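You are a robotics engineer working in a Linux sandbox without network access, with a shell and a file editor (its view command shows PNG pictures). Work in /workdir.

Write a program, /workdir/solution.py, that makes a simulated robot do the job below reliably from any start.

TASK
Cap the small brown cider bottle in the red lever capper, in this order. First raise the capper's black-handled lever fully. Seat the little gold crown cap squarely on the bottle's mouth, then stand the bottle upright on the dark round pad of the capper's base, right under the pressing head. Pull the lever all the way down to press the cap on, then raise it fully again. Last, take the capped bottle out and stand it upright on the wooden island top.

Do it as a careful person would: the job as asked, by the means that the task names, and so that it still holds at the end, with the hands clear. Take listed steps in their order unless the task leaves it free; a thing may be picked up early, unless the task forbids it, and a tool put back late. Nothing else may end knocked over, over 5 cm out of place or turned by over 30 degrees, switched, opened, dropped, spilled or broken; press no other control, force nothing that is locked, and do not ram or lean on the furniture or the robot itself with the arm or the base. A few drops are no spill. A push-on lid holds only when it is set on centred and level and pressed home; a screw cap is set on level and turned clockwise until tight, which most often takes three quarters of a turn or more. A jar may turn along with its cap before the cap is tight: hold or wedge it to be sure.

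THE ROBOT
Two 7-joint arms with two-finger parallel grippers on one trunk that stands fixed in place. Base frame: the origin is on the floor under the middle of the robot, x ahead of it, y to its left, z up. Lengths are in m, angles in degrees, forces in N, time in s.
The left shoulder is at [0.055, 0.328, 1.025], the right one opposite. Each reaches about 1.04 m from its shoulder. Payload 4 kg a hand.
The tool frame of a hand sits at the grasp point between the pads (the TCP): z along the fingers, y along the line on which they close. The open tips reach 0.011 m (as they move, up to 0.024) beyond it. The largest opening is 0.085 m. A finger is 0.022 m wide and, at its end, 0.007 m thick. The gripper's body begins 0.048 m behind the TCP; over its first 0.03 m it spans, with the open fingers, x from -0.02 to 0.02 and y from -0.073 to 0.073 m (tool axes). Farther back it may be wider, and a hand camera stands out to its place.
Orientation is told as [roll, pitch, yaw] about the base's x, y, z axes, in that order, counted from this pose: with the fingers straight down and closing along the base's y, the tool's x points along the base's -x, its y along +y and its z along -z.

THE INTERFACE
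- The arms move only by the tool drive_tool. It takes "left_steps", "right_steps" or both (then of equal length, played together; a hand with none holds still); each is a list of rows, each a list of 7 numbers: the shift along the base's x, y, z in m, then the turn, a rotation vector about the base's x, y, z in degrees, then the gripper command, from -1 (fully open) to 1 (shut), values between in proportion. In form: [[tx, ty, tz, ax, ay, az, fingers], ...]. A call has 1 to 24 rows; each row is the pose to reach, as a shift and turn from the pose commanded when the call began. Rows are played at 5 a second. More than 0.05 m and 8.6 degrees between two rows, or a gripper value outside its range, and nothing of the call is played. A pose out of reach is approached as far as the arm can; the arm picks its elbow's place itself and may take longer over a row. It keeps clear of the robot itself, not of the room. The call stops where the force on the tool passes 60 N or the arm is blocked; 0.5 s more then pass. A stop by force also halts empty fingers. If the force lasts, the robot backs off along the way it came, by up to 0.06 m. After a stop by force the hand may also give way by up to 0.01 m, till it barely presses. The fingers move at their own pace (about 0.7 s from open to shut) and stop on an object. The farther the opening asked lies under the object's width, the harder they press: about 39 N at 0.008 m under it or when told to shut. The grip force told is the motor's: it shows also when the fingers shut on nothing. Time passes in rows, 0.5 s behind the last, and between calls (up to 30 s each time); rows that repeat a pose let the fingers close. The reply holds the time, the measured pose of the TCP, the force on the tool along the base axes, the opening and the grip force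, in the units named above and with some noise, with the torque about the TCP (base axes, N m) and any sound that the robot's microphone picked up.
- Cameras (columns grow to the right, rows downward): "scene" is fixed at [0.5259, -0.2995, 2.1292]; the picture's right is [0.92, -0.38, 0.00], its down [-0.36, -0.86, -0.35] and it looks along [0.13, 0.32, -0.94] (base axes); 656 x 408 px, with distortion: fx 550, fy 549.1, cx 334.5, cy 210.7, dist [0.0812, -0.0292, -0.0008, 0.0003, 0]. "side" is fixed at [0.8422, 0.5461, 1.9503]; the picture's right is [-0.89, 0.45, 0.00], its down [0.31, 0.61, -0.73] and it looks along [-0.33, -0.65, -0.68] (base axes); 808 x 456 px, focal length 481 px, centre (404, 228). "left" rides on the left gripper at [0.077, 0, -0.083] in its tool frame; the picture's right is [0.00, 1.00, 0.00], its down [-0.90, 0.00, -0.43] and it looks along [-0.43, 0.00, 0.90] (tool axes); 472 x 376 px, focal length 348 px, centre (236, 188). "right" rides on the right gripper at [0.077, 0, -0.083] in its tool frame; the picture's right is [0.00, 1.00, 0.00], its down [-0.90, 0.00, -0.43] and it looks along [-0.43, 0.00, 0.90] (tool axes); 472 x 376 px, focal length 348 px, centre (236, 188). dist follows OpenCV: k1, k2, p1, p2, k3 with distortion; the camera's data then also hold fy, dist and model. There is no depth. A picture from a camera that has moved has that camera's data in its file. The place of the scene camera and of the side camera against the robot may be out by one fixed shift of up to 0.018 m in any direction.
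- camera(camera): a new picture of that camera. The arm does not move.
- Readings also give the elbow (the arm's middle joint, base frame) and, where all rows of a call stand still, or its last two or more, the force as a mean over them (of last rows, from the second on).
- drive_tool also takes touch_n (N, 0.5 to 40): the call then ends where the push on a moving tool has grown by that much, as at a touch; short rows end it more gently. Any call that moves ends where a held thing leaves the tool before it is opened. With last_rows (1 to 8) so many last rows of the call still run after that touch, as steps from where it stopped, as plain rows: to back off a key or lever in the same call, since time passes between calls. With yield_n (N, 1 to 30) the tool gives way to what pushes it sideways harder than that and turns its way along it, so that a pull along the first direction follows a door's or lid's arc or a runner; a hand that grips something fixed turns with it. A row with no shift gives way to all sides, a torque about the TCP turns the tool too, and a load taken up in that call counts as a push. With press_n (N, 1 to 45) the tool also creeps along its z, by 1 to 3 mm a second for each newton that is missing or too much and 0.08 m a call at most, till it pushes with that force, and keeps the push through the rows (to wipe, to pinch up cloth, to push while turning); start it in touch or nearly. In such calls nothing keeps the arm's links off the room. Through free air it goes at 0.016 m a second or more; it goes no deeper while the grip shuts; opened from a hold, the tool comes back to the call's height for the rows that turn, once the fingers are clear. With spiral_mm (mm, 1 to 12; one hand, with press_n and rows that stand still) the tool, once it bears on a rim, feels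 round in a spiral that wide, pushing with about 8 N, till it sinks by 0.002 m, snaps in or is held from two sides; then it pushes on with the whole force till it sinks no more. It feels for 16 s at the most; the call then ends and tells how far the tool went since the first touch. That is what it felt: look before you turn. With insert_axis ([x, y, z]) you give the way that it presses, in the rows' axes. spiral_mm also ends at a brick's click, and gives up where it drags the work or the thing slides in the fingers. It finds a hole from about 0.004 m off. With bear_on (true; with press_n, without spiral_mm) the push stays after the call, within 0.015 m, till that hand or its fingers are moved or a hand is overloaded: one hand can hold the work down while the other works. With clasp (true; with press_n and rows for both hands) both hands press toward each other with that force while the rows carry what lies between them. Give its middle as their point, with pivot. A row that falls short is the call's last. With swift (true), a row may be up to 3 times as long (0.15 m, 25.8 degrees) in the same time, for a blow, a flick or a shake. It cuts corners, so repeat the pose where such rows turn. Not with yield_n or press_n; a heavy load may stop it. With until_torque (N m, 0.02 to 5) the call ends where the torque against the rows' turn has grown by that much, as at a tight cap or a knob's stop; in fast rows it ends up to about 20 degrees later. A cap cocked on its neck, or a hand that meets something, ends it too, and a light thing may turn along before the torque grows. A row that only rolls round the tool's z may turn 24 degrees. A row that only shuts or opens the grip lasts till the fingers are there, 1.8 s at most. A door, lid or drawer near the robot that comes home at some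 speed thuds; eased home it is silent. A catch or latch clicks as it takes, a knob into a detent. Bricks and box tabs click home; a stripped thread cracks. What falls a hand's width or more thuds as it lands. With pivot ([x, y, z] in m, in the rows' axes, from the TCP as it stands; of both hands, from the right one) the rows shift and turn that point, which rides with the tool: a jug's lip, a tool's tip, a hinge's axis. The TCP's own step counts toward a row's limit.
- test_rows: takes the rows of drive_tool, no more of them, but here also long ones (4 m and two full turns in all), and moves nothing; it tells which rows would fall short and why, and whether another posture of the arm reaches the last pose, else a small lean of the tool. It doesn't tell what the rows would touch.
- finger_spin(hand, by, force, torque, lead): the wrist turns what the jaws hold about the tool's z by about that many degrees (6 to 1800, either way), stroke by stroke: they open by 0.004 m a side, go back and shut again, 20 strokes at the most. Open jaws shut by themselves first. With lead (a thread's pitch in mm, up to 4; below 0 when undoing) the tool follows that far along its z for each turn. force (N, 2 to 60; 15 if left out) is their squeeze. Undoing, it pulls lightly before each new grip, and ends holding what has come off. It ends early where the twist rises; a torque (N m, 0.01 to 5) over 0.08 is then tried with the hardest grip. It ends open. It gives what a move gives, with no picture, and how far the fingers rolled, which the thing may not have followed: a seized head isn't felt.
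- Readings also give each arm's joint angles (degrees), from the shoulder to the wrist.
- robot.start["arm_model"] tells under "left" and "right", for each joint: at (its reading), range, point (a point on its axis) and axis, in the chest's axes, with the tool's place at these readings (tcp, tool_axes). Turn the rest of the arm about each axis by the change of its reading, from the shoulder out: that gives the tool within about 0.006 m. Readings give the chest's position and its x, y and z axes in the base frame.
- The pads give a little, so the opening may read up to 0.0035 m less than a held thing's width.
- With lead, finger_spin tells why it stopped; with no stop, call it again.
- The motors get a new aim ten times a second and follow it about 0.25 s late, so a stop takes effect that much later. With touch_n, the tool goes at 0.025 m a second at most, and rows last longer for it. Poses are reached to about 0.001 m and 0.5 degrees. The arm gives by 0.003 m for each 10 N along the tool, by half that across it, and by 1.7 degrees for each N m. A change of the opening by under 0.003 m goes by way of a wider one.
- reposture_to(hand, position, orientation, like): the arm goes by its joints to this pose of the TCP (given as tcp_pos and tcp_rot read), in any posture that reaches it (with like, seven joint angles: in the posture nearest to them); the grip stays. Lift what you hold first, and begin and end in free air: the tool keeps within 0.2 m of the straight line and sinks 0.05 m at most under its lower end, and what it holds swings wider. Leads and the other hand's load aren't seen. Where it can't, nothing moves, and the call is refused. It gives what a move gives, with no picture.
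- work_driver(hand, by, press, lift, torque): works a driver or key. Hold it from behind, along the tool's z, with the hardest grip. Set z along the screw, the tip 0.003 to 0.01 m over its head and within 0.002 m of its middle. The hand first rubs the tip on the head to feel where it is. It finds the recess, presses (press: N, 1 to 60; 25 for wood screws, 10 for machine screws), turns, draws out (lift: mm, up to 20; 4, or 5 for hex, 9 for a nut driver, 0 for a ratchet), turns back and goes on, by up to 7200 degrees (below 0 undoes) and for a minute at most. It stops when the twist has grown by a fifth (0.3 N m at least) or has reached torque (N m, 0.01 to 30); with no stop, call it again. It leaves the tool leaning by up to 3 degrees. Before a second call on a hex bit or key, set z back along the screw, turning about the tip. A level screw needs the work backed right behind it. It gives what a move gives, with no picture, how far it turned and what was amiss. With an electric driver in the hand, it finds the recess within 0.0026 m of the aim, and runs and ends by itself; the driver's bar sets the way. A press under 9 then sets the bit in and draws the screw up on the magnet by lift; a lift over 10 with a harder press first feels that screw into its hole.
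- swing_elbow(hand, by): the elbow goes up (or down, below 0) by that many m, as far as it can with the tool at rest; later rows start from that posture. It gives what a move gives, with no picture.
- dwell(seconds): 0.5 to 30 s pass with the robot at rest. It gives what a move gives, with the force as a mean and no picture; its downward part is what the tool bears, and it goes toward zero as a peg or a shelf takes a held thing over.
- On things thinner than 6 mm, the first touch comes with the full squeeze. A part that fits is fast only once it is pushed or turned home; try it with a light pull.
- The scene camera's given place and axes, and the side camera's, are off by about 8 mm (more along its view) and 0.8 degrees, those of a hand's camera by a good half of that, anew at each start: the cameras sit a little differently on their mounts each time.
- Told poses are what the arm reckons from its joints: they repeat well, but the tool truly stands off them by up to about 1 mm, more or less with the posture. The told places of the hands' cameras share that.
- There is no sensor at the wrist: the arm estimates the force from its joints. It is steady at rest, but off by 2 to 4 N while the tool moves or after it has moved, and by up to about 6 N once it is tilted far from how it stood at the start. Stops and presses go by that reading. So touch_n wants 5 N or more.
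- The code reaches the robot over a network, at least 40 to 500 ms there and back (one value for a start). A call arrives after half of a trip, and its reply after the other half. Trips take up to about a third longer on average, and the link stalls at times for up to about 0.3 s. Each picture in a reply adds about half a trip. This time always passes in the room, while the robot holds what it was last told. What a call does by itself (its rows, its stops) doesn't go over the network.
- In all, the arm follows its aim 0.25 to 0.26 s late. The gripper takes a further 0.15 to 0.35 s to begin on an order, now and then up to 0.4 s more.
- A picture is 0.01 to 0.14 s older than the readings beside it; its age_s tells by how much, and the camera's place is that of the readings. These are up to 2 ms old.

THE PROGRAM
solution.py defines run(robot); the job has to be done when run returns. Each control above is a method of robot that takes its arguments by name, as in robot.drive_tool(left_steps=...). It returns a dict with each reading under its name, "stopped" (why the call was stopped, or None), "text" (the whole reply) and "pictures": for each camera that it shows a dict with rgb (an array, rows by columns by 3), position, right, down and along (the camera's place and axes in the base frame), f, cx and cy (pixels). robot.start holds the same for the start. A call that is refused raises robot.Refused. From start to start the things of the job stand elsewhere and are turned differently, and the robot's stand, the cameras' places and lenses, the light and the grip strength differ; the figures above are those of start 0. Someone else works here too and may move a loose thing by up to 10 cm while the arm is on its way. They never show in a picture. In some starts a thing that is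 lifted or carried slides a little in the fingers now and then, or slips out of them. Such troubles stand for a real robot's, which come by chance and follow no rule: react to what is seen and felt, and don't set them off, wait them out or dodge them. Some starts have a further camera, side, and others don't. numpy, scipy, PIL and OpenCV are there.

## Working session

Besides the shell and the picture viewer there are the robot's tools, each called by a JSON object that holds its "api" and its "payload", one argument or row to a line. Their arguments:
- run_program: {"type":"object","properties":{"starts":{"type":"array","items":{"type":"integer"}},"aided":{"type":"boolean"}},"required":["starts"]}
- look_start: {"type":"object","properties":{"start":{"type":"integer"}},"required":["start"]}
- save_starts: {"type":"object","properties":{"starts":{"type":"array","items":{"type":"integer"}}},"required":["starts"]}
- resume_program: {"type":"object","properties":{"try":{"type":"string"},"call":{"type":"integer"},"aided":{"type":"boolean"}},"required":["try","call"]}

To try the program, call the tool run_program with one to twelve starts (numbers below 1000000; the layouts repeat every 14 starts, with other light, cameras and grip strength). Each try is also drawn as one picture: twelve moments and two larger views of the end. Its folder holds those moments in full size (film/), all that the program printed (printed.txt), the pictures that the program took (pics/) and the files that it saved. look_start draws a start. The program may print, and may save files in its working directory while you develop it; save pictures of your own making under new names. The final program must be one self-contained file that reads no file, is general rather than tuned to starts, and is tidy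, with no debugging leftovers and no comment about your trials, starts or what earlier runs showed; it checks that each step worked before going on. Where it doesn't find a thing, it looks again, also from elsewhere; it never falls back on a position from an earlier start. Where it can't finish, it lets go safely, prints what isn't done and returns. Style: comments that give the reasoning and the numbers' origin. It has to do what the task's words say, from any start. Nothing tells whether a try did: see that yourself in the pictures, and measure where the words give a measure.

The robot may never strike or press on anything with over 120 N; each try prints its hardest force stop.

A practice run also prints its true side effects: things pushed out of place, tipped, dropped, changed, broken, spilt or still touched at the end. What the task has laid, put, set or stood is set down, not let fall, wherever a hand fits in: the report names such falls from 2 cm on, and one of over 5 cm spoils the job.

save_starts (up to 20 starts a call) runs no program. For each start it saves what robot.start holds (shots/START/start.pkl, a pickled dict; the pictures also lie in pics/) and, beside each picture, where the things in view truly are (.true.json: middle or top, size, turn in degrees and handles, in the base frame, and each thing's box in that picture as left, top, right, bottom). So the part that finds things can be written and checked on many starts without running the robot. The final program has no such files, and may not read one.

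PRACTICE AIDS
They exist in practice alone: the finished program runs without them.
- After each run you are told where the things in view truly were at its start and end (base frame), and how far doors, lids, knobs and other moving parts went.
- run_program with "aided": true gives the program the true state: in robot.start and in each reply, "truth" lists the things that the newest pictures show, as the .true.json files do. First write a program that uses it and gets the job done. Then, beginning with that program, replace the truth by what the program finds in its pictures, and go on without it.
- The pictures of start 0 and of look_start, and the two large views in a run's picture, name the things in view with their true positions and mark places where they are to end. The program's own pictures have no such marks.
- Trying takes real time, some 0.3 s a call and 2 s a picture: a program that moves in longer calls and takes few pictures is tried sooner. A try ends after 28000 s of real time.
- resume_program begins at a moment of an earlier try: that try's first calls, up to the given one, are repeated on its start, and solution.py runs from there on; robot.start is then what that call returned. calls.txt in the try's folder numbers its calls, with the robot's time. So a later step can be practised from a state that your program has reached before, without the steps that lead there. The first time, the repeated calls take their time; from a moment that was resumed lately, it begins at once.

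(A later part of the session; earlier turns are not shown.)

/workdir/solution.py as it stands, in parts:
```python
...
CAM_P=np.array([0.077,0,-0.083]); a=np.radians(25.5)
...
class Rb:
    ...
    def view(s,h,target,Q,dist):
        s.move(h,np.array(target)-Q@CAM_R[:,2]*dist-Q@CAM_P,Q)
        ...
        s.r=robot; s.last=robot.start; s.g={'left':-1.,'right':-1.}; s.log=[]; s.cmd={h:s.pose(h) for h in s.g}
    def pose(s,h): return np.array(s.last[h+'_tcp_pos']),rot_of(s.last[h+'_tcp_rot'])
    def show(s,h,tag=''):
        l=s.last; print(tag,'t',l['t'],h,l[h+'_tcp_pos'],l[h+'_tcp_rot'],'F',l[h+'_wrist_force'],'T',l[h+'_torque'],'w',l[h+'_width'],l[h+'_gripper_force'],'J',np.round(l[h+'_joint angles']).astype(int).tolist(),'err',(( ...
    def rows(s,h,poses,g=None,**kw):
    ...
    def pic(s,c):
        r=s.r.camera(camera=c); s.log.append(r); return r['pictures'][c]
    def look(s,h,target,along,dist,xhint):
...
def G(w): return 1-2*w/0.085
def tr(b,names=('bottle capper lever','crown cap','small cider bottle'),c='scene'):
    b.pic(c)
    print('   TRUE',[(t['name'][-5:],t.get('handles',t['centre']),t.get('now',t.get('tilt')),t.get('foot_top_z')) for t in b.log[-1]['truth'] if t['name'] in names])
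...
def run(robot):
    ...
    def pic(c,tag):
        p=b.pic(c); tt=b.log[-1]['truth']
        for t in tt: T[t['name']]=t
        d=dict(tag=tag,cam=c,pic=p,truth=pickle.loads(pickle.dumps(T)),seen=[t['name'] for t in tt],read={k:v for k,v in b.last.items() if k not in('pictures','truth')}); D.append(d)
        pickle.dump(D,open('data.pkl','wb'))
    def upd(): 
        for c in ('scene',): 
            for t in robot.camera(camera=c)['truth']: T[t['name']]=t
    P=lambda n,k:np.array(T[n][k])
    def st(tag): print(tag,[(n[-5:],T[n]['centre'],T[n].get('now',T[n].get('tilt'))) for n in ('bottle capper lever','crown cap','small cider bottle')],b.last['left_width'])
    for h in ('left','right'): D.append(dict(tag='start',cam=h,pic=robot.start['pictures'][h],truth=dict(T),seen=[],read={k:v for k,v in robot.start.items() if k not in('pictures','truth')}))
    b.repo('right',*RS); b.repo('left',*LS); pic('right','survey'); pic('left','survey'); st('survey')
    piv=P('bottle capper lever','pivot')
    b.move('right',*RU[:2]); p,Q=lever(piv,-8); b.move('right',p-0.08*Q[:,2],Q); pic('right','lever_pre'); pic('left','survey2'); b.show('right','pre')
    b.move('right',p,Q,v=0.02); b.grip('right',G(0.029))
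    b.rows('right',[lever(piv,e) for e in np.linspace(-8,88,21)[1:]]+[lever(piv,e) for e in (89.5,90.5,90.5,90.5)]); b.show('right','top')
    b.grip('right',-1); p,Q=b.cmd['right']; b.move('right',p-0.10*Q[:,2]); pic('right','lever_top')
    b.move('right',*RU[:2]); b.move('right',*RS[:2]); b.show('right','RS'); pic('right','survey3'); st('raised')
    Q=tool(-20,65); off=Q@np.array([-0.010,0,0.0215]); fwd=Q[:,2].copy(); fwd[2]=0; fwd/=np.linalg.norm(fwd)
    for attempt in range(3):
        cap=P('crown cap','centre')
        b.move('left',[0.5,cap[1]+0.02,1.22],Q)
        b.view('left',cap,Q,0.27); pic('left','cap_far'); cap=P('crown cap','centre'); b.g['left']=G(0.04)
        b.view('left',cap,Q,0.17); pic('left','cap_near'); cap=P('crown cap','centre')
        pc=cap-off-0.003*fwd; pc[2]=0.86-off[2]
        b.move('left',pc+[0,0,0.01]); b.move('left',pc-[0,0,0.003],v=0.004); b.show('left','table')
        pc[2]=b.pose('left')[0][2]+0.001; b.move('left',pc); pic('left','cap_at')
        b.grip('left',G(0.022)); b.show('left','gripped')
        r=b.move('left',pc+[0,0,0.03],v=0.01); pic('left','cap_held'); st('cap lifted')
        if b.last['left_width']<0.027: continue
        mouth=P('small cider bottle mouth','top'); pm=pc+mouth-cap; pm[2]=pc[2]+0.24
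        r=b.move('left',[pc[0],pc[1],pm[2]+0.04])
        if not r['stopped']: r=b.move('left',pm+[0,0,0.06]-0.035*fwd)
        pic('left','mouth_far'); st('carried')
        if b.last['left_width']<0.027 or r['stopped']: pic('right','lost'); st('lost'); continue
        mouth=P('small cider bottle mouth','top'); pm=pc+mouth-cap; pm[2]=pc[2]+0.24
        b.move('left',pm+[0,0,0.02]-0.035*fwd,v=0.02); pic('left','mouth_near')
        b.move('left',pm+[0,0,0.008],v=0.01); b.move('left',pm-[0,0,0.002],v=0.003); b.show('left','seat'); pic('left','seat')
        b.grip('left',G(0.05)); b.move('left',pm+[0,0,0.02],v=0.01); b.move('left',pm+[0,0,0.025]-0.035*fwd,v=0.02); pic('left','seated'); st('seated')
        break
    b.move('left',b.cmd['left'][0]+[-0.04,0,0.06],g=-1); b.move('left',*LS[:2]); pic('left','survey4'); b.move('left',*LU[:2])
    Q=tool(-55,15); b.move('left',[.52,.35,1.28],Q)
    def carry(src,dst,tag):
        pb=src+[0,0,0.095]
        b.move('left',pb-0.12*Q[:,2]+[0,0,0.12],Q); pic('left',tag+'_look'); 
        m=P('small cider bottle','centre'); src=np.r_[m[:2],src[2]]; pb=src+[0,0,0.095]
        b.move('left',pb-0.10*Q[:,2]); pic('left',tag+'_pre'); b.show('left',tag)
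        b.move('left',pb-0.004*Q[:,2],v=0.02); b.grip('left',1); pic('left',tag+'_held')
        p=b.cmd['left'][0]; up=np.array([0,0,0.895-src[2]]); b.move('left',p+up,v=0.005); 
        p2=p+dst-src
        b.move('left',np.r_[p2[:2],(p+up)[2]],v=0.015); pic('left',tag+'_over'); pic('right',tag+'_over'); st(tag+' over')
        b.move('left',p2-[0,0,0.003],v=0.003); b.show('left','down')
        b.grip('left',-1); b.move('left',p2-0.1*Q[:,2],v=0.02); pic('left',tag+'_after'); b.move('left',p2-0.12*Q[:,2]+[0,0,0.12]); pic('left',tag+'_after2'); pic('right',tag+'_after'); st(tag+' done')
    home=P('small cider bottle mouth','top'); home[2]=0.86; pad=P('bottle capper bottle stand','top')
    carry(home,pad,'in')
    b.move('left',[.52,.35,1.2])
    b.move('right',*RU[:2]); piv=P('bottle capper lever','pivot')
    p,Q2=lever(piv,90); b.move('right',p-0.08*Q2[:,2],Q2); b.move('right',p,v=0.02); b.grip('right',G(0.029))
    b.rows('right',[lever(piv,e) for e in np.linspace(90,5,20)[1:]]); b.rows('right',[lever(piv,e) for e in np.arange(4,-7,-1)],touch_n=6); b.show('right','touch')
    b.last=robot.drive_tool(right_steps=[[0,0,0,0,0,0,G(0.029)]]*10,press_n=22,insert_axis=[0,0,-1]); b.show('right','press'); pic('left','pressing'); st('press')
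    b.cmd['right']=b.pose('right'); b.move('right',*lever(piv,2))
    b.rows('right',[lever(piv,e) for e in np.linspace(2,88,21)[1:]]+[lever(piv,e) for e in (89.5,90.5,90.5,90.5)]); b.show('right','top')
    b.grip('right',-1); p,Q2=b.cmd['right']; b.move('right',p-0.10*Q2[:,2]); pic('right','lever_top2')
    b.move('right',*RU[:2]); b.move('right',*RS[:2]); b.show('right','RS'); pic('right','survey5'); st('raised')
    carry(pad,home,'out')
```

View /tmp/c.png

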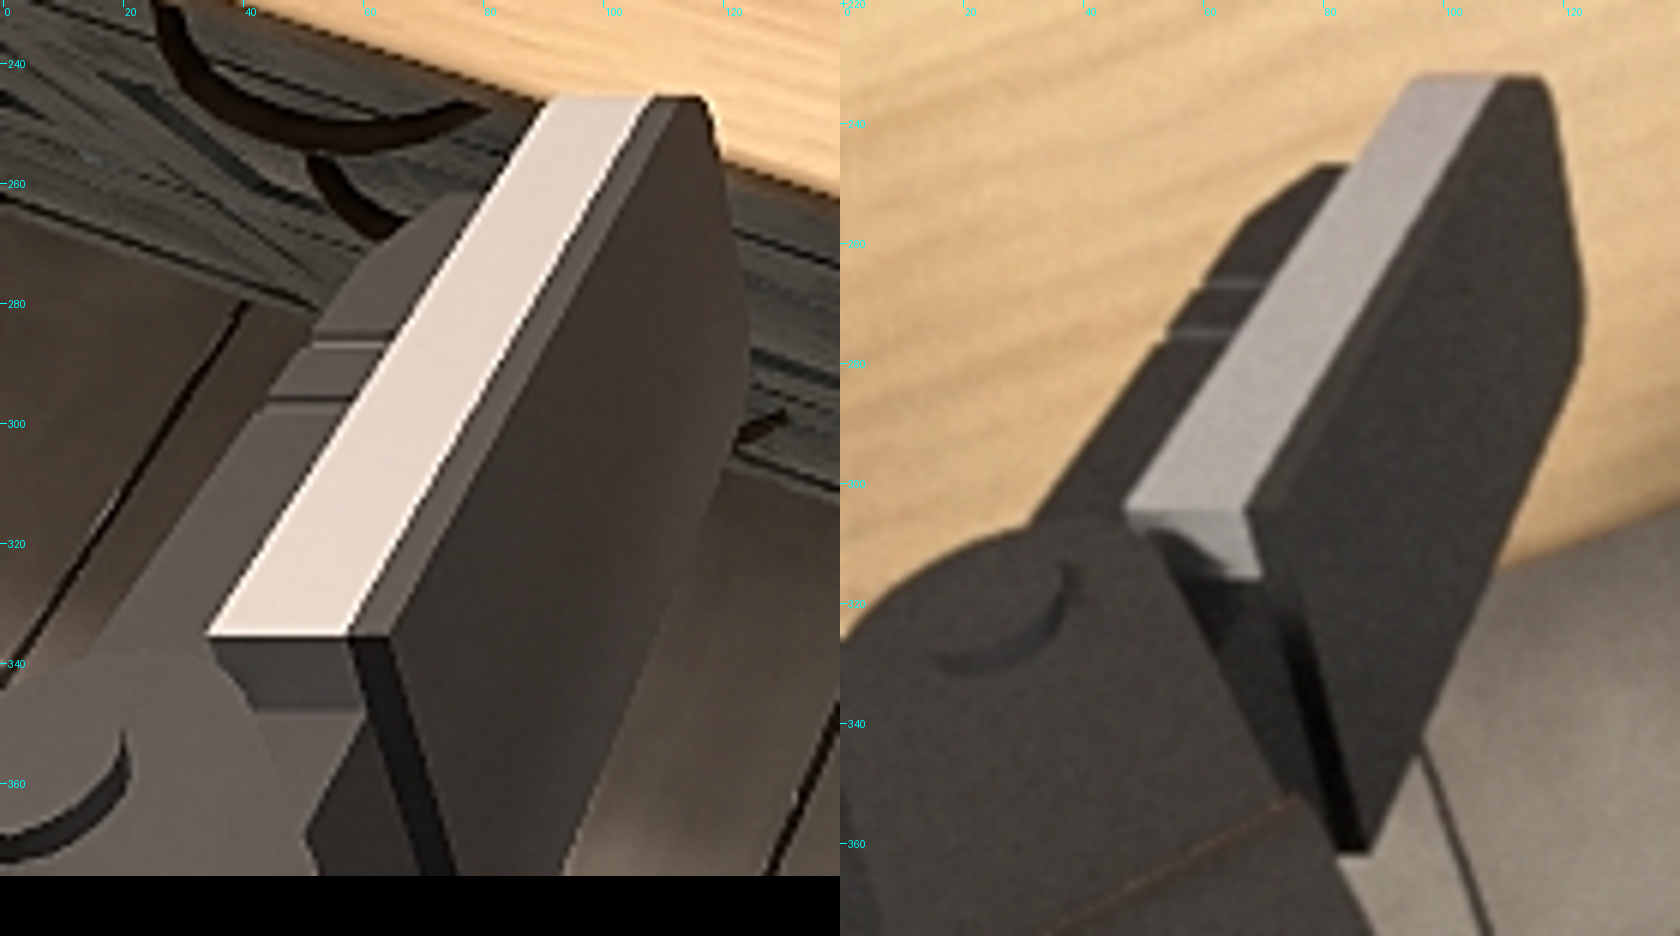

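```bash
cd /workdir; cat dev/e5.py; echo ------; cat dev/e3.py; for r in 006_start0 007_start0 008_start0 010_start7; do echo == $r; cut -c1-250 runs/$r/printed.txt | tail -22; done; grep -n press runs/011_start7/calls.txt | cut -c1-200
```

```text
LS=([.47,.27,1.30],tool(-15,40),[17,-18,10,94,-5,54,10]); LU=([.52,.33,1.43],tool(-10,-22),[10,-18,0,128,0,-40,0])
RS=([.46,-.27,1.30],tool(18,32),[12,-24,5,104,-7,43,10]); RU=([.50,-.27,1.44],tool(10,-22),[12,-20,5,128,6,-40,-4])
def run(robot):
    b=Rb(robot)
    b.repo('right',*RS); b.repo('left',*LS)
    for h,S,U in (('right',RS,RU),('left',LS,LU)):
        for dx,dz,dip in ((0,0,-22),(0.05,0,-22),(0.05,-0.08,-15),(0.05,-0.12,-10),(0.1,-0.1,-15)):
            az=10 if h=='right' else -10
            try:
                b.repo(h,np.array(U[0])+[dx,0,dz],tool(az,dip),U[2]); print('ok',dx,dz,dip)
                b.repo(h,*S)
            except robot.Refused as e: print(h,dx,dz,dip,e)
        for k in range(2):
            b.move(h,*U[:2]); b.show(h,'rows up'); b.move(h,*S[:2]); b.show(h,'rows back')
------
def extra(b):
    known=('tcp_pos','tcp_rot','wrist_force','torque','width','gripper_force','joint angles','elbow','chest','t:')
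    print('   |',[l for l in b.last['text'].split('\n') if not any(k in l.split(':')[0]+':' for k in known)])
def run(robot):
    b=Rb(robot); piv=np.array([0.77,-0.195,1.16]); b.g['right']=G(0.030)
    b.rows('right',[lever(piv,e) for e in np.arange(11,-6,-1)],touch_n=6); b.show('right','touch'); extra(b); tr(b)
    for f in (22,):
        try:
            b.last=robot.drive_tool(right_steps=[[0,0,0,0,0,0,G(0.030)]]*12,press_n=f,insert_axis=[0,0,-1]); b.show('right',f); extra(b); tr(b)
        except robot.Refused as e: print('refused',e); break
    b.cmd['right']=b.pose('right')
    b.move('right',*lever(piv,0)); b.rows('right',[lever(piv,e) for e in np.linspace(0,90,24)[1:]]); extra(b); tr(b)
    b.grip('right',-1); p,Q=b.pose('right'); b.move('right',p-0.08*Q[:,2]); b.move('right',[0.6,-0.3,1.35])
    Q=tool(-55,15); c=np.array([0.77,-0.11,1.123])
    b.move('left',c-0.1*Q[:,2]+[0,0,0.012],Q,g=G(0.05)); b.pic('left'); b.move('left',c-0.014*Q[:,2]+[0,0,0.0105],v=0.01); b.pic('left')
    b.grip('left',1); b.show('left'); p=b.cmd['left'][0]; b.move('left',p+[0,0,0.012],v=0.002); b.show('left'); extra(b); tr(b,c='left')
== 006_start0
gripped t 111.0 right [0.7681, -0.1951, 1.4088] [-167.4, 61.3, 11.3] F [0.5, -2.0, -2.5] T [0.11, -0.15, 0.33] w 0.0304 0.0 J [-8, 31, -41, 91, -18, -65, 35] err [ 0.7 -0.2  0.2]
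12 t 115.0 right [0.7673, 0.0486, 1.2093] [98.5, 15.6, -60.6] F [2.5, 0.2, -3.0] T [0.22, -0.01, 0.55] w 0.0308 1.1 J [16, 39, -20, 92, -4, -48, 90] err [-0.1  0.4 -2.2]
   TRUE [('lever', [[0.77, 0.065, 1.211]], -9.1, None), ('n cap', [0.77, -0.11, 1.123], 0, [1.12, 1.126]), ('ottle', [0.771, -0.11, 1.0], 0, [0.88, 1.12])]
6 t 116.7 right [0.7681, 0.0515, 1.1849] [95.5, 10.5, -61.3] F [2.8, -0.7, -4.9] T [0.12, -0.2, 0.27] w 0.0308 1.6 J [17, 39, -18, 92, -4, -46, 94] err [ 0.7 -0.8 -0.9]
4 t 118.2 right [0.7669, 0.0534, 1.1768] [94.5, 8.8, -61.4] F [-0.4, -2.0, -3.7] T [0.54, -0.21, 0.56] w 0.0304 0.5 J [18, 39, -17, 92, -4, -46, 95] err [-0.5  0.4 -0.4]
2 t 119.8 right [0.768, 0.0526, 1.1676] [93.5, 7.0, -61.6] F [2.6, -3.3, -3.7] T [0.55, -0.06, 0.59] w 0.0304 0.6 J [18, 40, -16, 93, -3, -45, 96] err [ 0.6 -0.9 -0.9]
0 t 121.3 right [0.7677, 0.0528, 1.1599] [92.7, 5.6, -61.7] F [0.9, -1.5, -2.4] T [0.5, -0.14, 0.51] w 0.0304 0.1 J [19, 40, -16, 93, -3, -45, 97] err [ 0.3 -0.8  0. ]
   TRUE [('lever', [[0.77, 0.07, 1.163]], 1.4, None), ('n cap', [0.77, -0.11, 1.123], 1, [1.12, 1.126]), ('ottle', [0.771, -0.11, 1.0], 0, [0.88, 1.12])]
-2 t 123.0 right [0.768, 0.0525, 1.1554] [92.2, 3.8, -61.8] F [0.8, -2.5, 2.5] T [0.27, -0.1, 0.67] w 0.0308 2.1 J [19, 40, -15, 93, -3, -44, 98] err [ 0.6 -0.9  4.2]
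   TRUE [('lever', [[0.77, 0.07, 1.161]], 1.8, None), ('n cap', [0.77, -0.11, 1.122], 1, [1.119, 1.126]), ('ottle', [0.771, -0.11, 1.0], 0, [0.88, 1.12])]
-4 t 124.8 right [0.7681, 0.0522, 1.1538] [92.0, 2.0, -61.9] F [1.8, -0.3, 7.4] T [0.48, -0.1, 0.31] w 0.0315 4.1 J [20, 40, -14, 93, -3, -44, 99] err [ 0.7 -0.8 11.3]
   TRUE [('lever', [[0.77, 0.07, 1.159]], 2.1, None), ('n cap', [0.77, -0.11, 1.122], 1, [1.119, 1.126]), ('ottle', [0.771, -0.11, 1.0], 0, [0.88, 1.12])]
-6 t 126.5 right [0.7681, 0.0517, 1.1525] [91.7, 0.3, -62.2] F [0.6, -1.7, 13.4] T [0.54, -0.13, 0.29] w 0.0325 7.3 J [20, 40, -13, 93, -3, -44, 101] err [ 0.7 -0.5 18.6]
   TRUE [('lever', [[0.77, 0.07, 1.158]], 2.4, None), ('n cap', [0.77, -0.11, 1.122], 2, [1.118, 1.125]), ('ottle', [0.771, -0.11, 1.0], 0, [0.88, 1.12])]
-8 t 128.2 right [0.7684, 0.0513, 1.151] [91.2, -1.2, -62.0] F [2.3, 0.0, 18.6] T [0.75, 0.03, 0.39] w 0.0329 9.8 J [20, 39, -13, 93, -3, -43, 101] err [ 1.   0.1 25.7]
   TRUE [('lever', [[0.77, 0.07, 1.156]], 2.7, None), ('n cap', [0.77, -0.11, 1.121], 2, [1.118, 1.125]), ('ottle', [0.771, -0.11, 1.0], 0, [0.88, 1.12])]
-10 t 130.0 right [0.7688, 0.051, 1.1494] [91.2, -3.1, -62.2] F [3.7, 1.4, 25.2] T [0.43, 0.13, 0.43] w 0.0336 12.5 J [21, 39, -12, 93, -3, -44, 103] err [ 1.4  1.2 32.7]
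   TRUE [('lever', [[0.77, 0.07, 1.155]], 3.1, None), ('n cap', [0.77, -0.111, 1.121], 3, [1.117, 1.125]), ('ottle', [0.771, -0.11, 1.0], 0, [0.88, 1.12])]
STOP stopped in row 4 (right hand): the arm was blocked (hand on something outside); the commanded pose is now the measured one
-12 t 132.2 right [0.7687, 0.0501, 1.156] [91.5, -4.8, -61.9] F [-1.1, -1.5, 4.8] T [0.36, 0.03, 0.38] w 0.0312 3.4 J [21, 39, -12, 93, -2, -43, 104] err [0. 0. 0.]
   TRUE [('lever', [[0.77, 0.07, 1.16]], 2.0, None), ('n cap', [0.77, -0.11, 1.122], 1, [1.119, 1.126]), ('ottle', [0.771, -0.11, 1.0], 0, [0.88, 1.12])]
   TRUE [('lever', [[0.77, -0.185, 1.425]], -85.9, None), ('n cap', [0.77, -0.11, 1.123], 0, [1.12, 1.126]), ('ottle', [0.771, -0.11, 1.0], 0, [0.88, 1.12])]
== 007_start0
   | ['left_mean force: [-0.04, -1.33, -0.88]', 'right_mean force: [0.87, -1.7, 26.72]', "right joints allow a turn about the tool's z of: [360.0, -260.0]", 'stops so far: 2', 'stopped in row 12 (right hand): the arm was blocked (hand on something ou
   TRUE [('lever', [[0.77, 0.07, 1.159]], 2.1, None), ('n cap', [0.77, -0.11, 1.122], 2, [1.118, 1.126]), ('ottle', [0.771, -0.11, 1.0], 0, [0.88, 1.12])]
45 t 137.5 right [0.7712, 0.0528, 1.1534] [102.4, -0.5, -62.4] F [-0.5, -2.7, 6.6] T [0.1, -0.08, 0.43] w 0.0315 4.7 J [23, 46, -9, 93, 0, -61, 97] err [ 3.2  0.7 -2.5]
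   | ['left_mean force: [0.45, -2.05, -1.29]', 'right_mean force: [2.28, -1.29, 29.79]', "right joints allow a turn about the tool's z of: [360.0, -260.0]", 'stops so far: 3', 'stopped in row 12 (right hand): the arm was blocked (hand on something ou
   TRUE [('lever', [[0.77, 0.07, 1.159]], 2.2, None), ('n cap', [0.77, -0.11, 1.122], 2, [1.118, 1.126]), ('ottle', [0.771, -0.11, 1.0], 0, [0.88, 1.12])]
Traceback (most recent call last):
  File "solution.py", line 79, in run
    b.rows('right',[lever(piv,e) for e in np.linspace(0,90,24)[1:]]); extra(b); tr(b)
    ~~~~~~^^^^^^^^^^^^^^^^^^^^^^^^^^^^^^^^^^^^^^^^^^^^^^^^^^^^^^^^^^
  File "solution.py", line 30, in rows
    s.last=s.r.drive_tool(**{h+'_steps':rows},**kw)
           ~~~~~~~~~~~~~~^^^^^^^^^^^^^^^^^^^^^^^^^^
Refused: row 1 steps farther than a row can; nothing moved
== 008_start0
STOP stopped in row 17 (right hand): the force on the tool changed by as much as was asked; the commanded pose now lies on the row's line, as far along as the tool got
touch t 119.3 right [0.768, 0.0521, 1.1559] [91.8, 1.9, -62.3] F [1.2, -3.5, -0.1] T [0.74, -0.17, 0.4] w 0.0308 1.0 J [20, 39, -14, 93, -4, -44, 100] err [0. 0. 0.]
   | ["right joints allow a turn about the tool's z of: [360.0, -260.0]", "stopped in row 17 (right hand): the force on the tool changed by as much as was asked; the commanded pose now lies on the row's line, as far along as the tool got"]
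   TRUE [('lever', [[0.77, 0.07, 1.161]], 1.8, None), ('n cap', [0.77, -0.11, 1.122], 1, [1.119, 1.126]), ('ottle', [0.771, -0.11, 1.0], 0, [0.88, 1.12])]
22 t 122.6 right [0.7688, 0.0525, 1.1491] [93.6, 2.2, -62.2] F [3.1, -2.3, 22.1] T [0.52, 0.02, 0.44] w 0.0333 11.3 J [20, 41, -14, 94, -3, -48, 99] err [ 0.8  0.4 -6.8]
   | ['left_mean force: [0.51, -2.24, -1.16]', 'right_mean force: [3.04, -2.16, 15.44]', "right joints allow a turn about the tool's z of: [360.0, -260.0]"]
   TRUE [('lever', [[0.77, 0.07, 1.156]], 2.9, None), ('n cap', [0.77, -0.111, 1.121], 2, [1.117, 1.125]), ('ottle', [0.771, -0.11, 1.0], 0, [0.88, 1.12])]
   | ["right joints allow a turn about the tool's z of: [340.0, -360.0]"]
   TRUE [('lever', [[0.77, -0.195, 1.425]], -88.0, None), ('n cap', [0.77, -0.11, 1.123], 0, [1.12, 1.126]), ('ottle', [0.771, -0.11, 1.0], 0, [0.88, 1.12])]
 t 143.4 left [0.7623, -0.0978, 1.1366] [-0.3, 74.8, 124.6] F [0.6, -1.6, -0.9] T [-0.15, 0.05, 0.0] w 0.0308 38.8 J [18, 41, -3, 73, -96, 34, 110] err [ 0.1  1.1 -0.5]
 t 145.4 left [0.7625, -0.0981, 1.1488] [-0.3, 74.8, 124.6] F [0.1, -2.4, -1.4] T [-0.07, 0.08, 0.06] w 0.0308 38.7 J [18, 40, -2, 72, -94, 34, 107] err [ 0.3  0.8 -0.3]
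   | ["left joints allow a turn about the tool's z of: [70.0, -280.0]"]
   TRUE [('lever', [[0.77, -0.195, 1.425]], -88.0, None), ('n cap', [0.77, -0.11, 1.135], 0, [1.132, 1.138]), ('ottle', [0.771, -0.11, 1.0], 0, [0.88, 1.12])]
== 010_start7
repo t 9.2 right [0.4605, -0.2701, 1.3002] [0.2, 57.8, -162.0] F [-1.6, 0.7, -0.3] T [0.17, -0.52, -0.18] w 0.0853 0.0 J [17, -23, 12, 103, -10, 44, 18] err [ 0.5 -0.1  0.2]
repo t 18.5 left [0.4705, 0.2699, 1.3] [0.1, 50.0, 164.9] F [1.5, -0.2, 1.3] T [0.42, 0.21, -0.07] w 0.0853 0.1 J [16, -18, 10, 94, -6, 54, 11] err [ 0.5 -0.1  0. ]
right 0 0 -22 it found no way there; nothing moved
right 0.05 0 -22 it found no way there; nothing moved
right 0.05 -0.08 -15 it found no way there; nothing moved
right 0.05 -0.12 -10 it found no way there; nothing moved
right 0.1 -0.1 -15 it found no way there; nothing moved
rows up t 21.8 right [0.4992, -0.2699, 1.4404] [179.5, 68.2, 9.6] F [-1.0, 2.6, -0.5] T [0.5, -0.2, -0.18] w 0.0853 0.1 J [31, -22, 17, 128, -4, -39, 11] err [-0.8  0.1  0.4]
rows back t 24.2 right [0.459, -0.2703, 1.3002] [0.3, 58.2, -161.7] F [-2.1, 1.1, 1.5] T [0.09, -0.18, -0.05] w 0.0853 0.0 J [23, -24, 15, 104, -6, 43, 14] err [-1.  -0.3  0.2]
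rows up t 26.5 right [0.5001, -0.2702, 1.4403] [-179.8, 68.0, 10.2] F [-0.1, 0.3, 0.3] T [0.33, -0.27, 0.13] w 0.0853 0.1 J [32, -22, 18, 128, -4, -40, 11] err [ 0.1 -0.2  0.3]
rows back t 28.9 right [0.46, -0.2697, 1.3002] [-0.3, 58.0, -162.4] F [0.1, 1.8, 0.7] T [0.03, 0.0, 0.07] w 0.0853 0.2 J [22, -24, 15, 104, -6, 43, 14] err [0.  0.3 0.2]
left 0 0 -22 it found no way there; nothing moved
left 0.05 0 -22 it found no way there; nothing moved
left 0.05 -0.08 -15 it found no way there; nothing moved
left 0.05 -0.12 -10 it found no way there; nothing moved
left 0.1 -0.1 -15 it found no way there; nothing moved
rows up t 32.5 left [0.5201, 0.3302, 1.43] [179.9, 67.9, -10.2] F [2.7, -2.8, 2.9] T [0.21, 0.37, 0.19] w 0.0853 0.0 J [59, -29, 45, 128, 2, -40, 20] err [0.1 0.2 0. ]
rows back t 35.1 left [0.4696, 0.2702, 1.3002] [0.3, 50.1, 165.4] F [1.7, 0.2, 3.2] T [0.37, 0.46, -0.07] w 0.0853 0.0 J [13, -18, 8, 94, -7, 54, 12] err [-0.4  0.2  0.2]
rows up t 37.6 left [0.5202, 0.3301, 1.4299] [-179.7, 68.2, -9.9] F [2.5, -2.8, 3.7] T [0.38, 0.41, 0.25] w 0.0853 0.1 J [60, -30, 45, 128, 0, -39, 23] err [ 0.2  0.1 -0.1]
rows back t 40.3 left [0.4697, 0.27, 1.3] [0.2, 49.7, 165.4] F [2.1, -1.3, 1.8] T [0.51, 0.51, 0.11] w 0.0853 0.0 J [9, -18, 5, 94, -9, 55, 14] err [-0.3  0.   0. ]
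```

```bash
mkdir -p /workdir/sol && cd /workdir && cat > sol/motion.py <<'E'
import numpy as np, cv2, pickle
from scipy.spatial.transform import Rotation
UP = np.array([0.0, 0.0, 1.0])
DOWNWARD = np.diag([-1.0, 1.0, -1.0])
FULL_OPENING = 0.085
class Trouble(Exception):
    pass
def turn(vector):
    return Rotation.from_rotvec(vector).as_matrix()
def heading(azimuth):
    return np.array([np.cos(np.radians(azimuth)), np.sin(np.radians(azimuth)), 0.0])
def tool_axes(azimuth, dip):
    c, s = np.cos(np.radians(dip)), np.sin(np.radians(dip))
    z = c * heading(azimuth) - s * UP
    x = s * heading(azimuth) + c * UP
    return np.column_stack([x, np.cross(z, x), z])
class Arm:
    def __init__(self, robot, side):
        self.robot, self.side = robot, side
        self.read(robot.start)
        self.aim, self.aim_axes = self.place, self.axes
        self.opening = FULL_OPENING
        self.shoulder=np.array([0.055,0.328 if side=='left' else -0.328,1.025])
    def read(self, reply):
        self.reply=reply
        self.place = np.array(reply[self.side + "_tcp_pos"])
        self.axes = Rotation.from_euler("xyz", reply[self.side + "_tcp_rot"], degrees=True).as_matrix() @ DOWNWARD
        self.width = reply[self.side + "_width"]
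        self.force = np.array(reply[self.side + "_wrist_force"])
    def play(self, poses):
        for first in range(0, len(poses), 24):
            part = poses[first:first + 24]
            fingers = 1 - 2 * self.opening / FULL_OPENING
            rows = [[*(place - self.aim).tolist(), *Rotation.from_matrix(axes @ self.aim_axes.T).as_rotvec(degrees=True).tolist(), fingers] for place, axes in part]
            reply = self.robot.drive_tool(**{self.side + "_steps": rows})
            self.read(reply)
            if reply["stopped"] or any("out of reach" in key for key in reply):
                print('STOP',reply['stopped'],[k for k in reply if 'reach' in k])
                self.aim, self.aim_axes = self.place, self.axes
                return False
            self.aim, self.aim_axes = part[-1]
        return True
    def line(self, place, axes=None, step=0.04, swing=7.):
        axes = self.aim_axes if axes is None else axes
        shift = np.asarray(place, float) - self.aim
        twist = Rotation.from_matrix(axes @ self.aim_axes.T).as_rotvec()
        count = int(np.ceil(max(1, np.linalg.norm(shift) / step, np.degrees(np.linalg.norm(twist)) / swing)))
        return self.play([(self.aim + shift * k / count, turn(twist * k / count) @ self.aim_axes) for k in range(1, count + 1)])
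    def grip(self, opening):
        self.opening=opening
        return self.play([(self.aim,self.aim_axes)]*2)
    def reposture(self,place,axes,like):
        self.read(self.robot.reposture_to(hand=self.side,position=list(map(float,place)),orientation=Rotation.from_matrix(axes@DOWNWARD.T).as_euler('xyz',degrees=True).tolist(),like=like))
        self.aim,self.aim_axes=np.array(place,float),axes
    def show(self,tag):
        print(f"{tag:10s} {self.side[0]} t{self.reply['t']:.0f}",self.place.round(3),'F',self.force,'w',self.width,'J',np.round(self.reply[self.side+'_joint angles']).astype(int).tolist(),'E',np.round(self.reply[self.side+'_elbow'],2),'err',((self.place-self.aim)*1000).round(1),round(np.degrees(Rotation.from_matrix(self.axes@self.aim_axes.T).magnitude()),1),file=LOG,flush=True)
LOG=open('log.txt','w')
E
cat > dev/e6.py <<'E'
a_=np.radians(25.5); CAM_P=np.array([0.077,0,-0.083]); CAM_Z=np.array([-np.sin(a_),0,np.cos(a_)])
def lever(piv,e,psi=28,r=0.25,bend=6,back=0.003):
    e,e2,psi=np.radians([e,e+bend,psi]); u=np.array([0,np.cos(e2),np.sin(e2)]); X=np.array([1.,0,0])
    z=np.cos(psi)*X+np.sin(psi)*u; x=np.cos(psi)*u-np.sin(psi)*X
    return piv+r*np.array([0,np.cos(e),np.sin(e)])-back*z,np.column_stack([x,np.cross(z,x),z])
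LS=([.47,.27,1.30],tool_axes(-15,40),[17,-18,10,94,-5,54,10])
RS=([.46,-.27,1.31],tool_axes(18,25),[12,-24,5,104,-7,43,10]); RU=([.52,-.27,1.42],tool_axes(14,-20)); RP=([.52,-.42,1.36],tool_axes(-10,-15))
def run(robot):
    L,R=Arm(robot,'left'),Arm(robot,'right'); A={'left':L,'right':R}; D=[]
    T={t['name']:t for t in robot.start['truth']}
    def pic(c,tag):
        for t in robot.camera(camera='scene')['truth'] if tag.endswith('*') else []: T[t['name']]=t
        r=robot.camera(camera=c); tt=r['truth']
        for t in tt: T[t['name']]=t
        D.append(dict(tag=tag.strip('*'),cam=c,pic=r['pictures'][c],truth=pickle.loads(pickle.dumps(T)),seen=[t['name'] for t in tt],read={k:v for k,v in A[c].reply.items() if k not in('pictures','truth')}))
        pickle.dump(D,open('data.pkl','wb')); A[c].show(tag)
    P=lambda n,k:np.array(T[n][k])
    def st(tag): print(tag,[(T[n]['centre'],T[n].get('now',T[n].get('tilt'))) for n in ('bottle capper lever','crown cap','small cider bottle')],L.width,R.width)
    for h in ('left','right'): D.append(dict(tag='start',cam=h,pic=robot.start['pictures'][h],truth=dict(T),seen=[],read={k:v for k,v in robot.start.items() if k not in('pictures','truth')}))
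    R.reposture(*RS); L.reposture(*LS); pic('right','survey'); pic('left','survey'); st('survey')
    piv=P('bottle capper lever','pivot')
    R.line(*RU); R.show('RU'); R.line(*lever(piv,-8,back=0.09)); pic('right','lever_pre')
    R.line(*lever(piv,-8),step=0.02); R.grip(0.029)
    def up(e0,tag):
        R.play([lever(piv,e) for e in np.linspace(e0,88,21)[1:]]+[lever(piv,e) for e in (89.5,90.5,90.5,90.5)]); R.show('top')
        R.grip(0.085); R.line(*lever(piv,90,back=0.10)); pic('right',tag)
    up(-8,'lever_top'); R.line(*RP); R.show('park')
    Q=tool_axes(-20,65); fwd=heading(-20)
    for attempt in range(4):
        pic('left','survey*'); cap=P('crown cap','centre'); bot=P('small cider bottle','centre')
        if cap[2]<0.8: print('cap lost'); return
        az=np.degrees(np.arctan2(cap[1]-0.328,cap[0]-0.055))*0.7; fwd=heading(az)
        for dip in (65,60,55,50):
            Q=tool_axes(az,dip); view=lambda d:cap-Q@CAM_Z*d-Q@CAM_P
            if np.linalg.norm(view(0.27)-0.3095*Q[:,2]-L.shoulder)<0.69: break
        off=Q@np.array([-0.010,0,0.0215])
        L.line([0.5,cap[1]+0.05,1.2],Q); L.opening=0.04
        L.line(view(0.27)); pic('left','cap_far'); cap=P('crown cap','centre')
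        L.line(view(0.17)); pic('left','cap_near')
        if np.linalg.norm(cap-P('crown cap','centre'))>0.01: st('cap moved'); L.line([0.5,cap[1]+0.05,1.2]); L.line(*LS[:2]); continue
        pc=cap-off-0.003*fwd; pc[2]=cap[2]-0.003-off[2]
        L.line(pc+[0,0,0.01]); L.line(pc-[0,0,0.001],step=0.004); L.show('table')
        pc[2]=L.place[2]+0.001; L.line(pc); pic('left','cap_at')
        L.grip(0.022); ok=L.line(pc+[0,0,0.03],step=0.01); pic('left','cap_held')
        pm=lambda:np.r_[(pc+P('small cider bottle mouth','top')-cap)[:2],pc[2]+1.103-cap[2]]
        via=pc+(pm()-pc)*0.4; via[2]=pm()[2]+0.03
        ok=ok and L.width>0.027 and L.line(via) and L.line(pm()+[0,0,0.06]-0.035*fwd)
        if ok: pic('left','mouth_far'); ok=L.line(pm()+[0,0,0.02]-0.035*fwd,step=0.02)
        if ok: pic('left','mouth_near'); ok=L.line(pm()+[0,0,0.02]-0.035*fwd,step=0.02)
        st('carried')
        if not ok or L.width<0.027: pic('left','lost*'); st('lost'); L.opening=0.085; L.line(np.r_[L.aim[:2]*.5+[.25,.1],1.2]); L.line(*LS[:2]); continue
        p=pm(); p[:2]+=(P('small cider bottle mouth','top')-P('crown cap','centre'))[:2]-0.035*fwd[:2]
        L.line(p+[0,0,0.008],step=0.01); L.line(p-[0,0,0.002],step=0.003); pic('left','seat')
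        L.grip(0.05); L.line(p+[0,0,0.02],step=0.01); L.line(p+[0,0,0.025]-0.035*fwd,step=0.02); pic('left','seated'); st('seated')
        break
    L.opening=0.085; L.line(L.aim+[-0.04,0,0.06]); L.line(*LS[:2]); pic('left','survey4')
    DIP=8
    def far(foot,az): return np.r_[(foot-0.16*heading(az))[:2],1.20],tool_axes(az,DIP)
    def carry(src,az,dst,az2,tag):
        Q=tool_axes(az,DIP); h=heading(az)
        R.line(*far(src,az)); pic('right',tag+'_far')
        for k,(back,z) in enumerate(((0.11,0.19),(0.09,0.10),(0.058,0.10),(0.004,0.10))):
            src=np.r_[P('small cider bottle','centre')[:2],src[2]]
            R.line(src-back*h+[0,0,z],step=0.02); pic('right',tag+'_near%d'%k)
        R.grip(0); pic('right',tag+'_held')
        Q2=tool_axes(az2,DIP); p=R.aim.copy(); p[2]=0.995; ok=R.line(p,step=0.005)
        p2=dst-0.004*heading(az2); p2[2]=0.995
        if tag=='in': ok=ok and R.line(p2+[-0.05,0.02,0],Q2,step=0.015,swing=4) and R.line(p2,step=0.015)
        else: ok=ok and R.line(p+[-0.05,0.02,0],step=0.015) and R.line(p2,Q2,step=0.015,swing=4)
        pic('right',tag+'_over'); pic('left',tag+'_over'); st(tag+' over')
        if not ok: pic('left','dropped*'); st('dropped'); return False
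        p2[2]=dst[2]+0.10-0.003; R.line(p2,step=0.003); R.show('down')
        R.grip(0.085); R.line(dst-0.09*heading(az2)+[0,0,0.10],step=0.02); R.line(dst-0.11*heading(az2)+[0,0,0.19]); pic('right',tag+'_after'); R.line(*far(dst,az2)); pic('right',tag+'_after2'); st(tag+' done'); return True
    home=P('small cider bottle mouth','top'); home[2]=0.86; pad=P('bottle capper bottle stand','top')
    azh=np.degrees(np.arctan2(home[1]+0.328,home[0]-0.055))
    R.line(*far(pad,-10)); pic('right','pad')
    if not carry(home,azh,pad,-10,'in'): return
    piv=P('bottle capper lever','pivot')
    R.line(*lever(piv,90,back=0.10)); pic('right','lever_top'); R.line(*lever(piv,90),step=0.02); R.grip(0.029)
    R.play([lever(piv,e) for e in np.linspace(90,3,20)[1:]]); R.play([lever(piv,e) for e in np.arange(2,-9,-1)]+[lever(piv,-8.5)]*4); R.show('press'); pic('left','pressing'); st('press')
    up(-8.5,'lever_top2')
    carry(pad,-10,home,azh,'out'); R.line(*RP); R.show('park'); pic('left','end')
E
cat sol/motion.py dev/e6.py > solution.py
```

```text
(no output)
```

{"api": "run_program", "payload": {
  "starts": [109,119,122],
  "aided": true
}}

```text
start 109: the program ran to its end; ended at 199 s after 107 calls; force stops 0; side effects: none; picture: runs/012_start109/film.png
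truly, at the start (base frame, m): bottle capper lever middle [0.697, -0.033, 1.13], turned to 10.0 degrees (shut -88.0, open 10.0); crown cap middle [0.548, -0.03, 0.863], turned 145.0 degrees; small cider bottle mouth top [0.593, 0.256, 1.1], turned -102.0 degrees; small cider bottle middle [0.593, 0.256, 0.98], turned -102.0 degrees; bottle capper bottle stand top [0.697, -0.11, 0.88], turned -180.0 degrees; bottling island top [0.6, 0.0, 0.86], turned 90.0 degrees
truly, at the end (base frame, m): bottle capper lever middle [0.697, -0.188, 1.325], turned to -88.0 degrees (shut -88.0, open 10.0); crown cap middle [0.593, 0.255, 1.103], turned 146.0 degrees; small cider bottle mouth top [0.593, 0.256, 1.1], turned -103.0 degrees; small cider bottle middle [0.593, 0.256, 0.98], turned -103.0 degrees; bottle capper bottle stand top [0.697, -0.11, 0.88], turned -180.0 degrees; bottling island top [0.6, 0.0, 0.86], turned 90.0 degrees; cider vat tap middle [0.831, 0.28, 1.055], turned to 0.0 degrees (shut 0.0, open 60.0)
truly, parts that move: bottle capper lever turns from -88 (shut) to 10 (open) degrees: 10 at the start, -88 to 10 on the way, -88 at the end; cider vat tap turns from 0 (shut) to 60 (open) degrees: 0 at the start, 0 to 0 on the way, 0 at the end; bottling island middle top drawer slides from 0 (shut) to 190 (open) mm: 0 at the start, 0 to 0 on the way, 0 at the end; cider vat lid turns from 0 (shut) to 100 (open) degrees: -0 at the start, -0 to -0 on the way, -0 at the end; bottling island right top drawer slides from 0 (shut) to 190 (open) mm: -0 at the start, -0 to -0 on the way, -0 at the end; bottling island left top drawer slides from 0 (shut) to 190 (open) mm: 0 at the start, 0 to 0 on the way, 0 at the end
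survey [([0.697, -0.033, 1.13], 10.0), ([0.548, -0.03, 0.863], 0), ([0.593, 0.256, 0.98], 0)] 0.0851 0.0851
carried [([0.697, -0.188, 1.325], -88.0), ([0.561, 0.271, 1.123], 0), ([0.593, 0.256, 0.98], 0)] 0.0304 0.0851
seated [([0.697, -0.188, 1.325], -88.0), ([0.593, 0.256, 1.103], 0), ([0.593, 0.256, 0.98], 0)] 0.0504 0.0851
in over [([0.697, -0.188, 1.325], -88.0), ([0.698, -0.111, 1.137], 0), ([0.698, -0.11, 1.014], 0)] 0.0851 0.0616
in done [([0.697, -0.188, 1.325], -88.0), ([0.698, -0.111, 1.123], 0), ([0.698, -0.111, 1.0], 0)] 0.0851 0.0851
press [([0.697, -0.03, 1.15], 3.0), ([0.698, -0.112, 1.121], 3), ([0.698, -0.111, 1.0], 0)] 0.0851 0.034
out over [([0.697, -0.188, 1.325], -88.0), ([0.594, 0.255, 1.137], 0), ([0.593, 0.255, 1.014], 0)] 0.0851 0.0616
out done [([0.697, -0.188, 1.325], -88.0), ([0.593, 0.255, 1.103], 0), ([0.593, 0.256, 0.98], 0)] 0.0851 0.0851

start 119: the program ran to its end; ended at 160 s after 107 calls; force stops 0; side effects: none; picture: runs/012_start119/film.png
truly, at the start (base frame, m): bottle capper lever middle [0.862, 0.017, 1.13], turned to 10.0 degrees (shut -88.0, open 10.0); crown cap middle [0.644, 0.012, 0.863], turned 21.0 degrees; small cider bottle mouth top [0.645, 0.265, 1.1], turned -114.0 degrees; small cider bottle middle [0.645, 0.265, 0.98], turned -114.0 degrees; bottle capper bottle stand top [0.862, -0.06, 0.88], turned -180.0 degrees; bottling island top [0.65, 0.05, 0.86], turned 90.0 degrees
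truly, at the end (base frame, m): bottle capper lever middle [0.862, -0.138, 1.325], turned to -88.0 degrees (shut -88.0, open 10.0); crown cap middle [0.645, 0.265, 1.103], turned 21.0 degrees; small cider bottle mouth top [0.645, 0.265, 1.1], turned -114.0 degrees; small cider bottle middle [0.645, 0.265, 0.98], turned -114.0 degrees; bottle capper bottle stand top [0.862, -0.06, 0.88], turned -180.0 degrees; bottling island top [0.65, 0.05, 0.86], turned 90.0 degrees
truly, parts that move: bottle capper lever turns from -88 (shut) to 10 (open) degrees: 10 at the start, -88 to 10 on the way, -88 at the end; cider vat tap turns from 0 (shut) to 60 (open) degrees: 0 at the start, 0 to 0 on the way, 0 at the end; bottling island middle top drawer slides from 0 (shut) to 190 (open) mm: 0 at the start, 0 to 0 on the way, 0 at the end; cider vat lid turns from 0 (shut) to 100 (open) degrees: -0 at the start, -0 to -0 on the way, -0 at the end; bottling island right top drawer slides from 0 (shut) to 190 (open) mm: -0 at the start, -0 to -0 on the way, -0 at the end
survey [([0.862, 0.017, 1.13], 10.0), ([0.644, 0.012, 0.863], 0), ([0.645, 0.265, 0.98], 0)] 0.0851 0.0851
carried [([0.862, -0.138, 1.325], -88.0), ([0.612, 0.276, 1.123], 0), ([0.645, 0.265, 0.98], 0)] 0.03 0.0851
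seated [([0.862, -0.138, 1.325], -88.0), ([0.645, 0.266, 1.103], 0), ([0.645, 0.265, 0.98], 0)] 0.05 0.0851
in over [([0.862, -0.138, 1.325], -88.0), ([0.861, -0.058, 1.139], 0), ([0.861, -0.059, 1.016], 0)] 0.0851 0.0608
in done [([0.862, -0.138, 1.325], -88.0), ([0.862, -0.059, 1.123], 0), ([0.862, -0.059, 1.0], 0)] 0.0851 0.0851
press [([0.862, 0.02, 1.151], 2.8), ([0.862, -0.06, 1.121], 2), ([0.862, -0.059, 1.0], 0)] 0.0851 0.0312
out over [([0.862, -0.138, 1.325], -88.0), ([0.646, 0.265, 1.137], 0), ([0.645, 0.264, 1.014], 0)] 0.0851 0.0608
out done [([0.862, -0.138, 1.325], -88.0), ([0.645, 0.265, 1.103], 0), ([0.645, 0.265, 0.98], 0)] 0.0851 0.0851

start 122: the program ran to its end; ended at 177 s after 107 calls; force stops 0; side effects: none; picture: runs/012_start122/film.png
truly, at the start (base frame, m): bottle capper lever middle [0.73, -0.145, 1.13], turned to 10.0 degrees (shut -88.0, open 10.0); crown cap middle [0.63, -0.107, 0.863], turned 84.0 degrees; small cider bottle mouth top [0.631, 0.13, 1.1], turned -45.0 degrees; small cider bottle middle [0.631, 0.13, 0.98], turned -45.0 degrees; bottle capper bottle stand top [0.73, -0.222, 0.88], turned -180.0 degrees; bottling island top [0.6, -0.05, 0.86], turned 90.0 degrees; bottle capper middle [0.73, -0.152, 1.017], turned -180.0 degrees
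truly, at the end (base frame, m): bottle capper lever middle [0.73, -0.3, 1.325], turned to -88.0 degrees (shut -88.0, open 10.0); crown cap middle [0.63, 0.13, 1.103], turned 83.0 degrees; small cider bottle mouth top [0.631, 0.13, 1.1], turned -46.0 degrees; small cider bottle middle [0.631, 0.13, 0.98], turned -46.0 degrees; bottle capper bottle stand top [0.73, -0.222, 0.88], turned -180.0 degrees; bottling island top [0.6, -0.05, 0.86], turned 90.0 degrees
truly, parts that move: bottle capper lever turns from -88 (shut) to 10 (open) degrees: 10 at the start, -88 to 10 on the way, -88 at the end; cider vat tap turns from 0 (shut) to 60 (open) degrees: 0 at the start, 0 to 0 on the way, 0 at the end; bottling island middle top drawer slides from 0 (shut) to 190 (open) mm: 0 at the start, 0 to 0 on the way, 0 at the end; cider vat lid turns from 0 (shut) to 100 (open) degrees: -0 at the start, -0 to -0 on the way, -0 at the end; cherry stoner stone drawer slides from 0 (shut) to 75 (open) mm: 0 at the start, 0 to 0 on the way, 0 at the end
survey [([0.73, -0.145, 1.13], 10.0), ([0.63, -0.107, 0.863], 0), ([0.631, 0.13, 0.98], 0)] 0.0851 0.0851
carried [([0.73, -0.3, 1.325], -88.0), ([0.6, 0.144, 1.122], 0), ([0.631, 0.13, 0.98], 0)] 0.0296 0.0851
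seated [([0.73, -0.3, 1.325], -88.0), ([0.63, 0.13, 1.103], 0), ([0.631, 0.13, 0.98], 0)] 0.0505 0.0851
in over [([0.73, -0.3, 1.325], -88.0), ([0.73, -0.221, 1.138], 0), ([0.73, -0.222, 1.015], 0)] 0.0851 0.0612
in done [([0.73, -0.3, 1.325], -88.0), ([0.73, -0.221, 1.123], 0), ([0.73, -0.222, 1.0], 0)] 0.0851 0.0851
press [([0.73, -0.142, 1.15], 3.2), ([0.729, -0.222, 1.121], 3), ([0.73, -0.222, 1.0], 0)] 0.0851 0.0334
out over [([0.73, -0.3, 1.325], -88.0), ([0.63, 0.13, 1.137], 0), ([0.631, 0.13, 1.014], 0)] 0.0851 0.0612
out done [([0.73, -0.3, 1.325], -88.0), ([0.63, 0.13, 1.103], 0), ([0.631, 0.13, 0.98], 0)] 0.0851 0.0851
```

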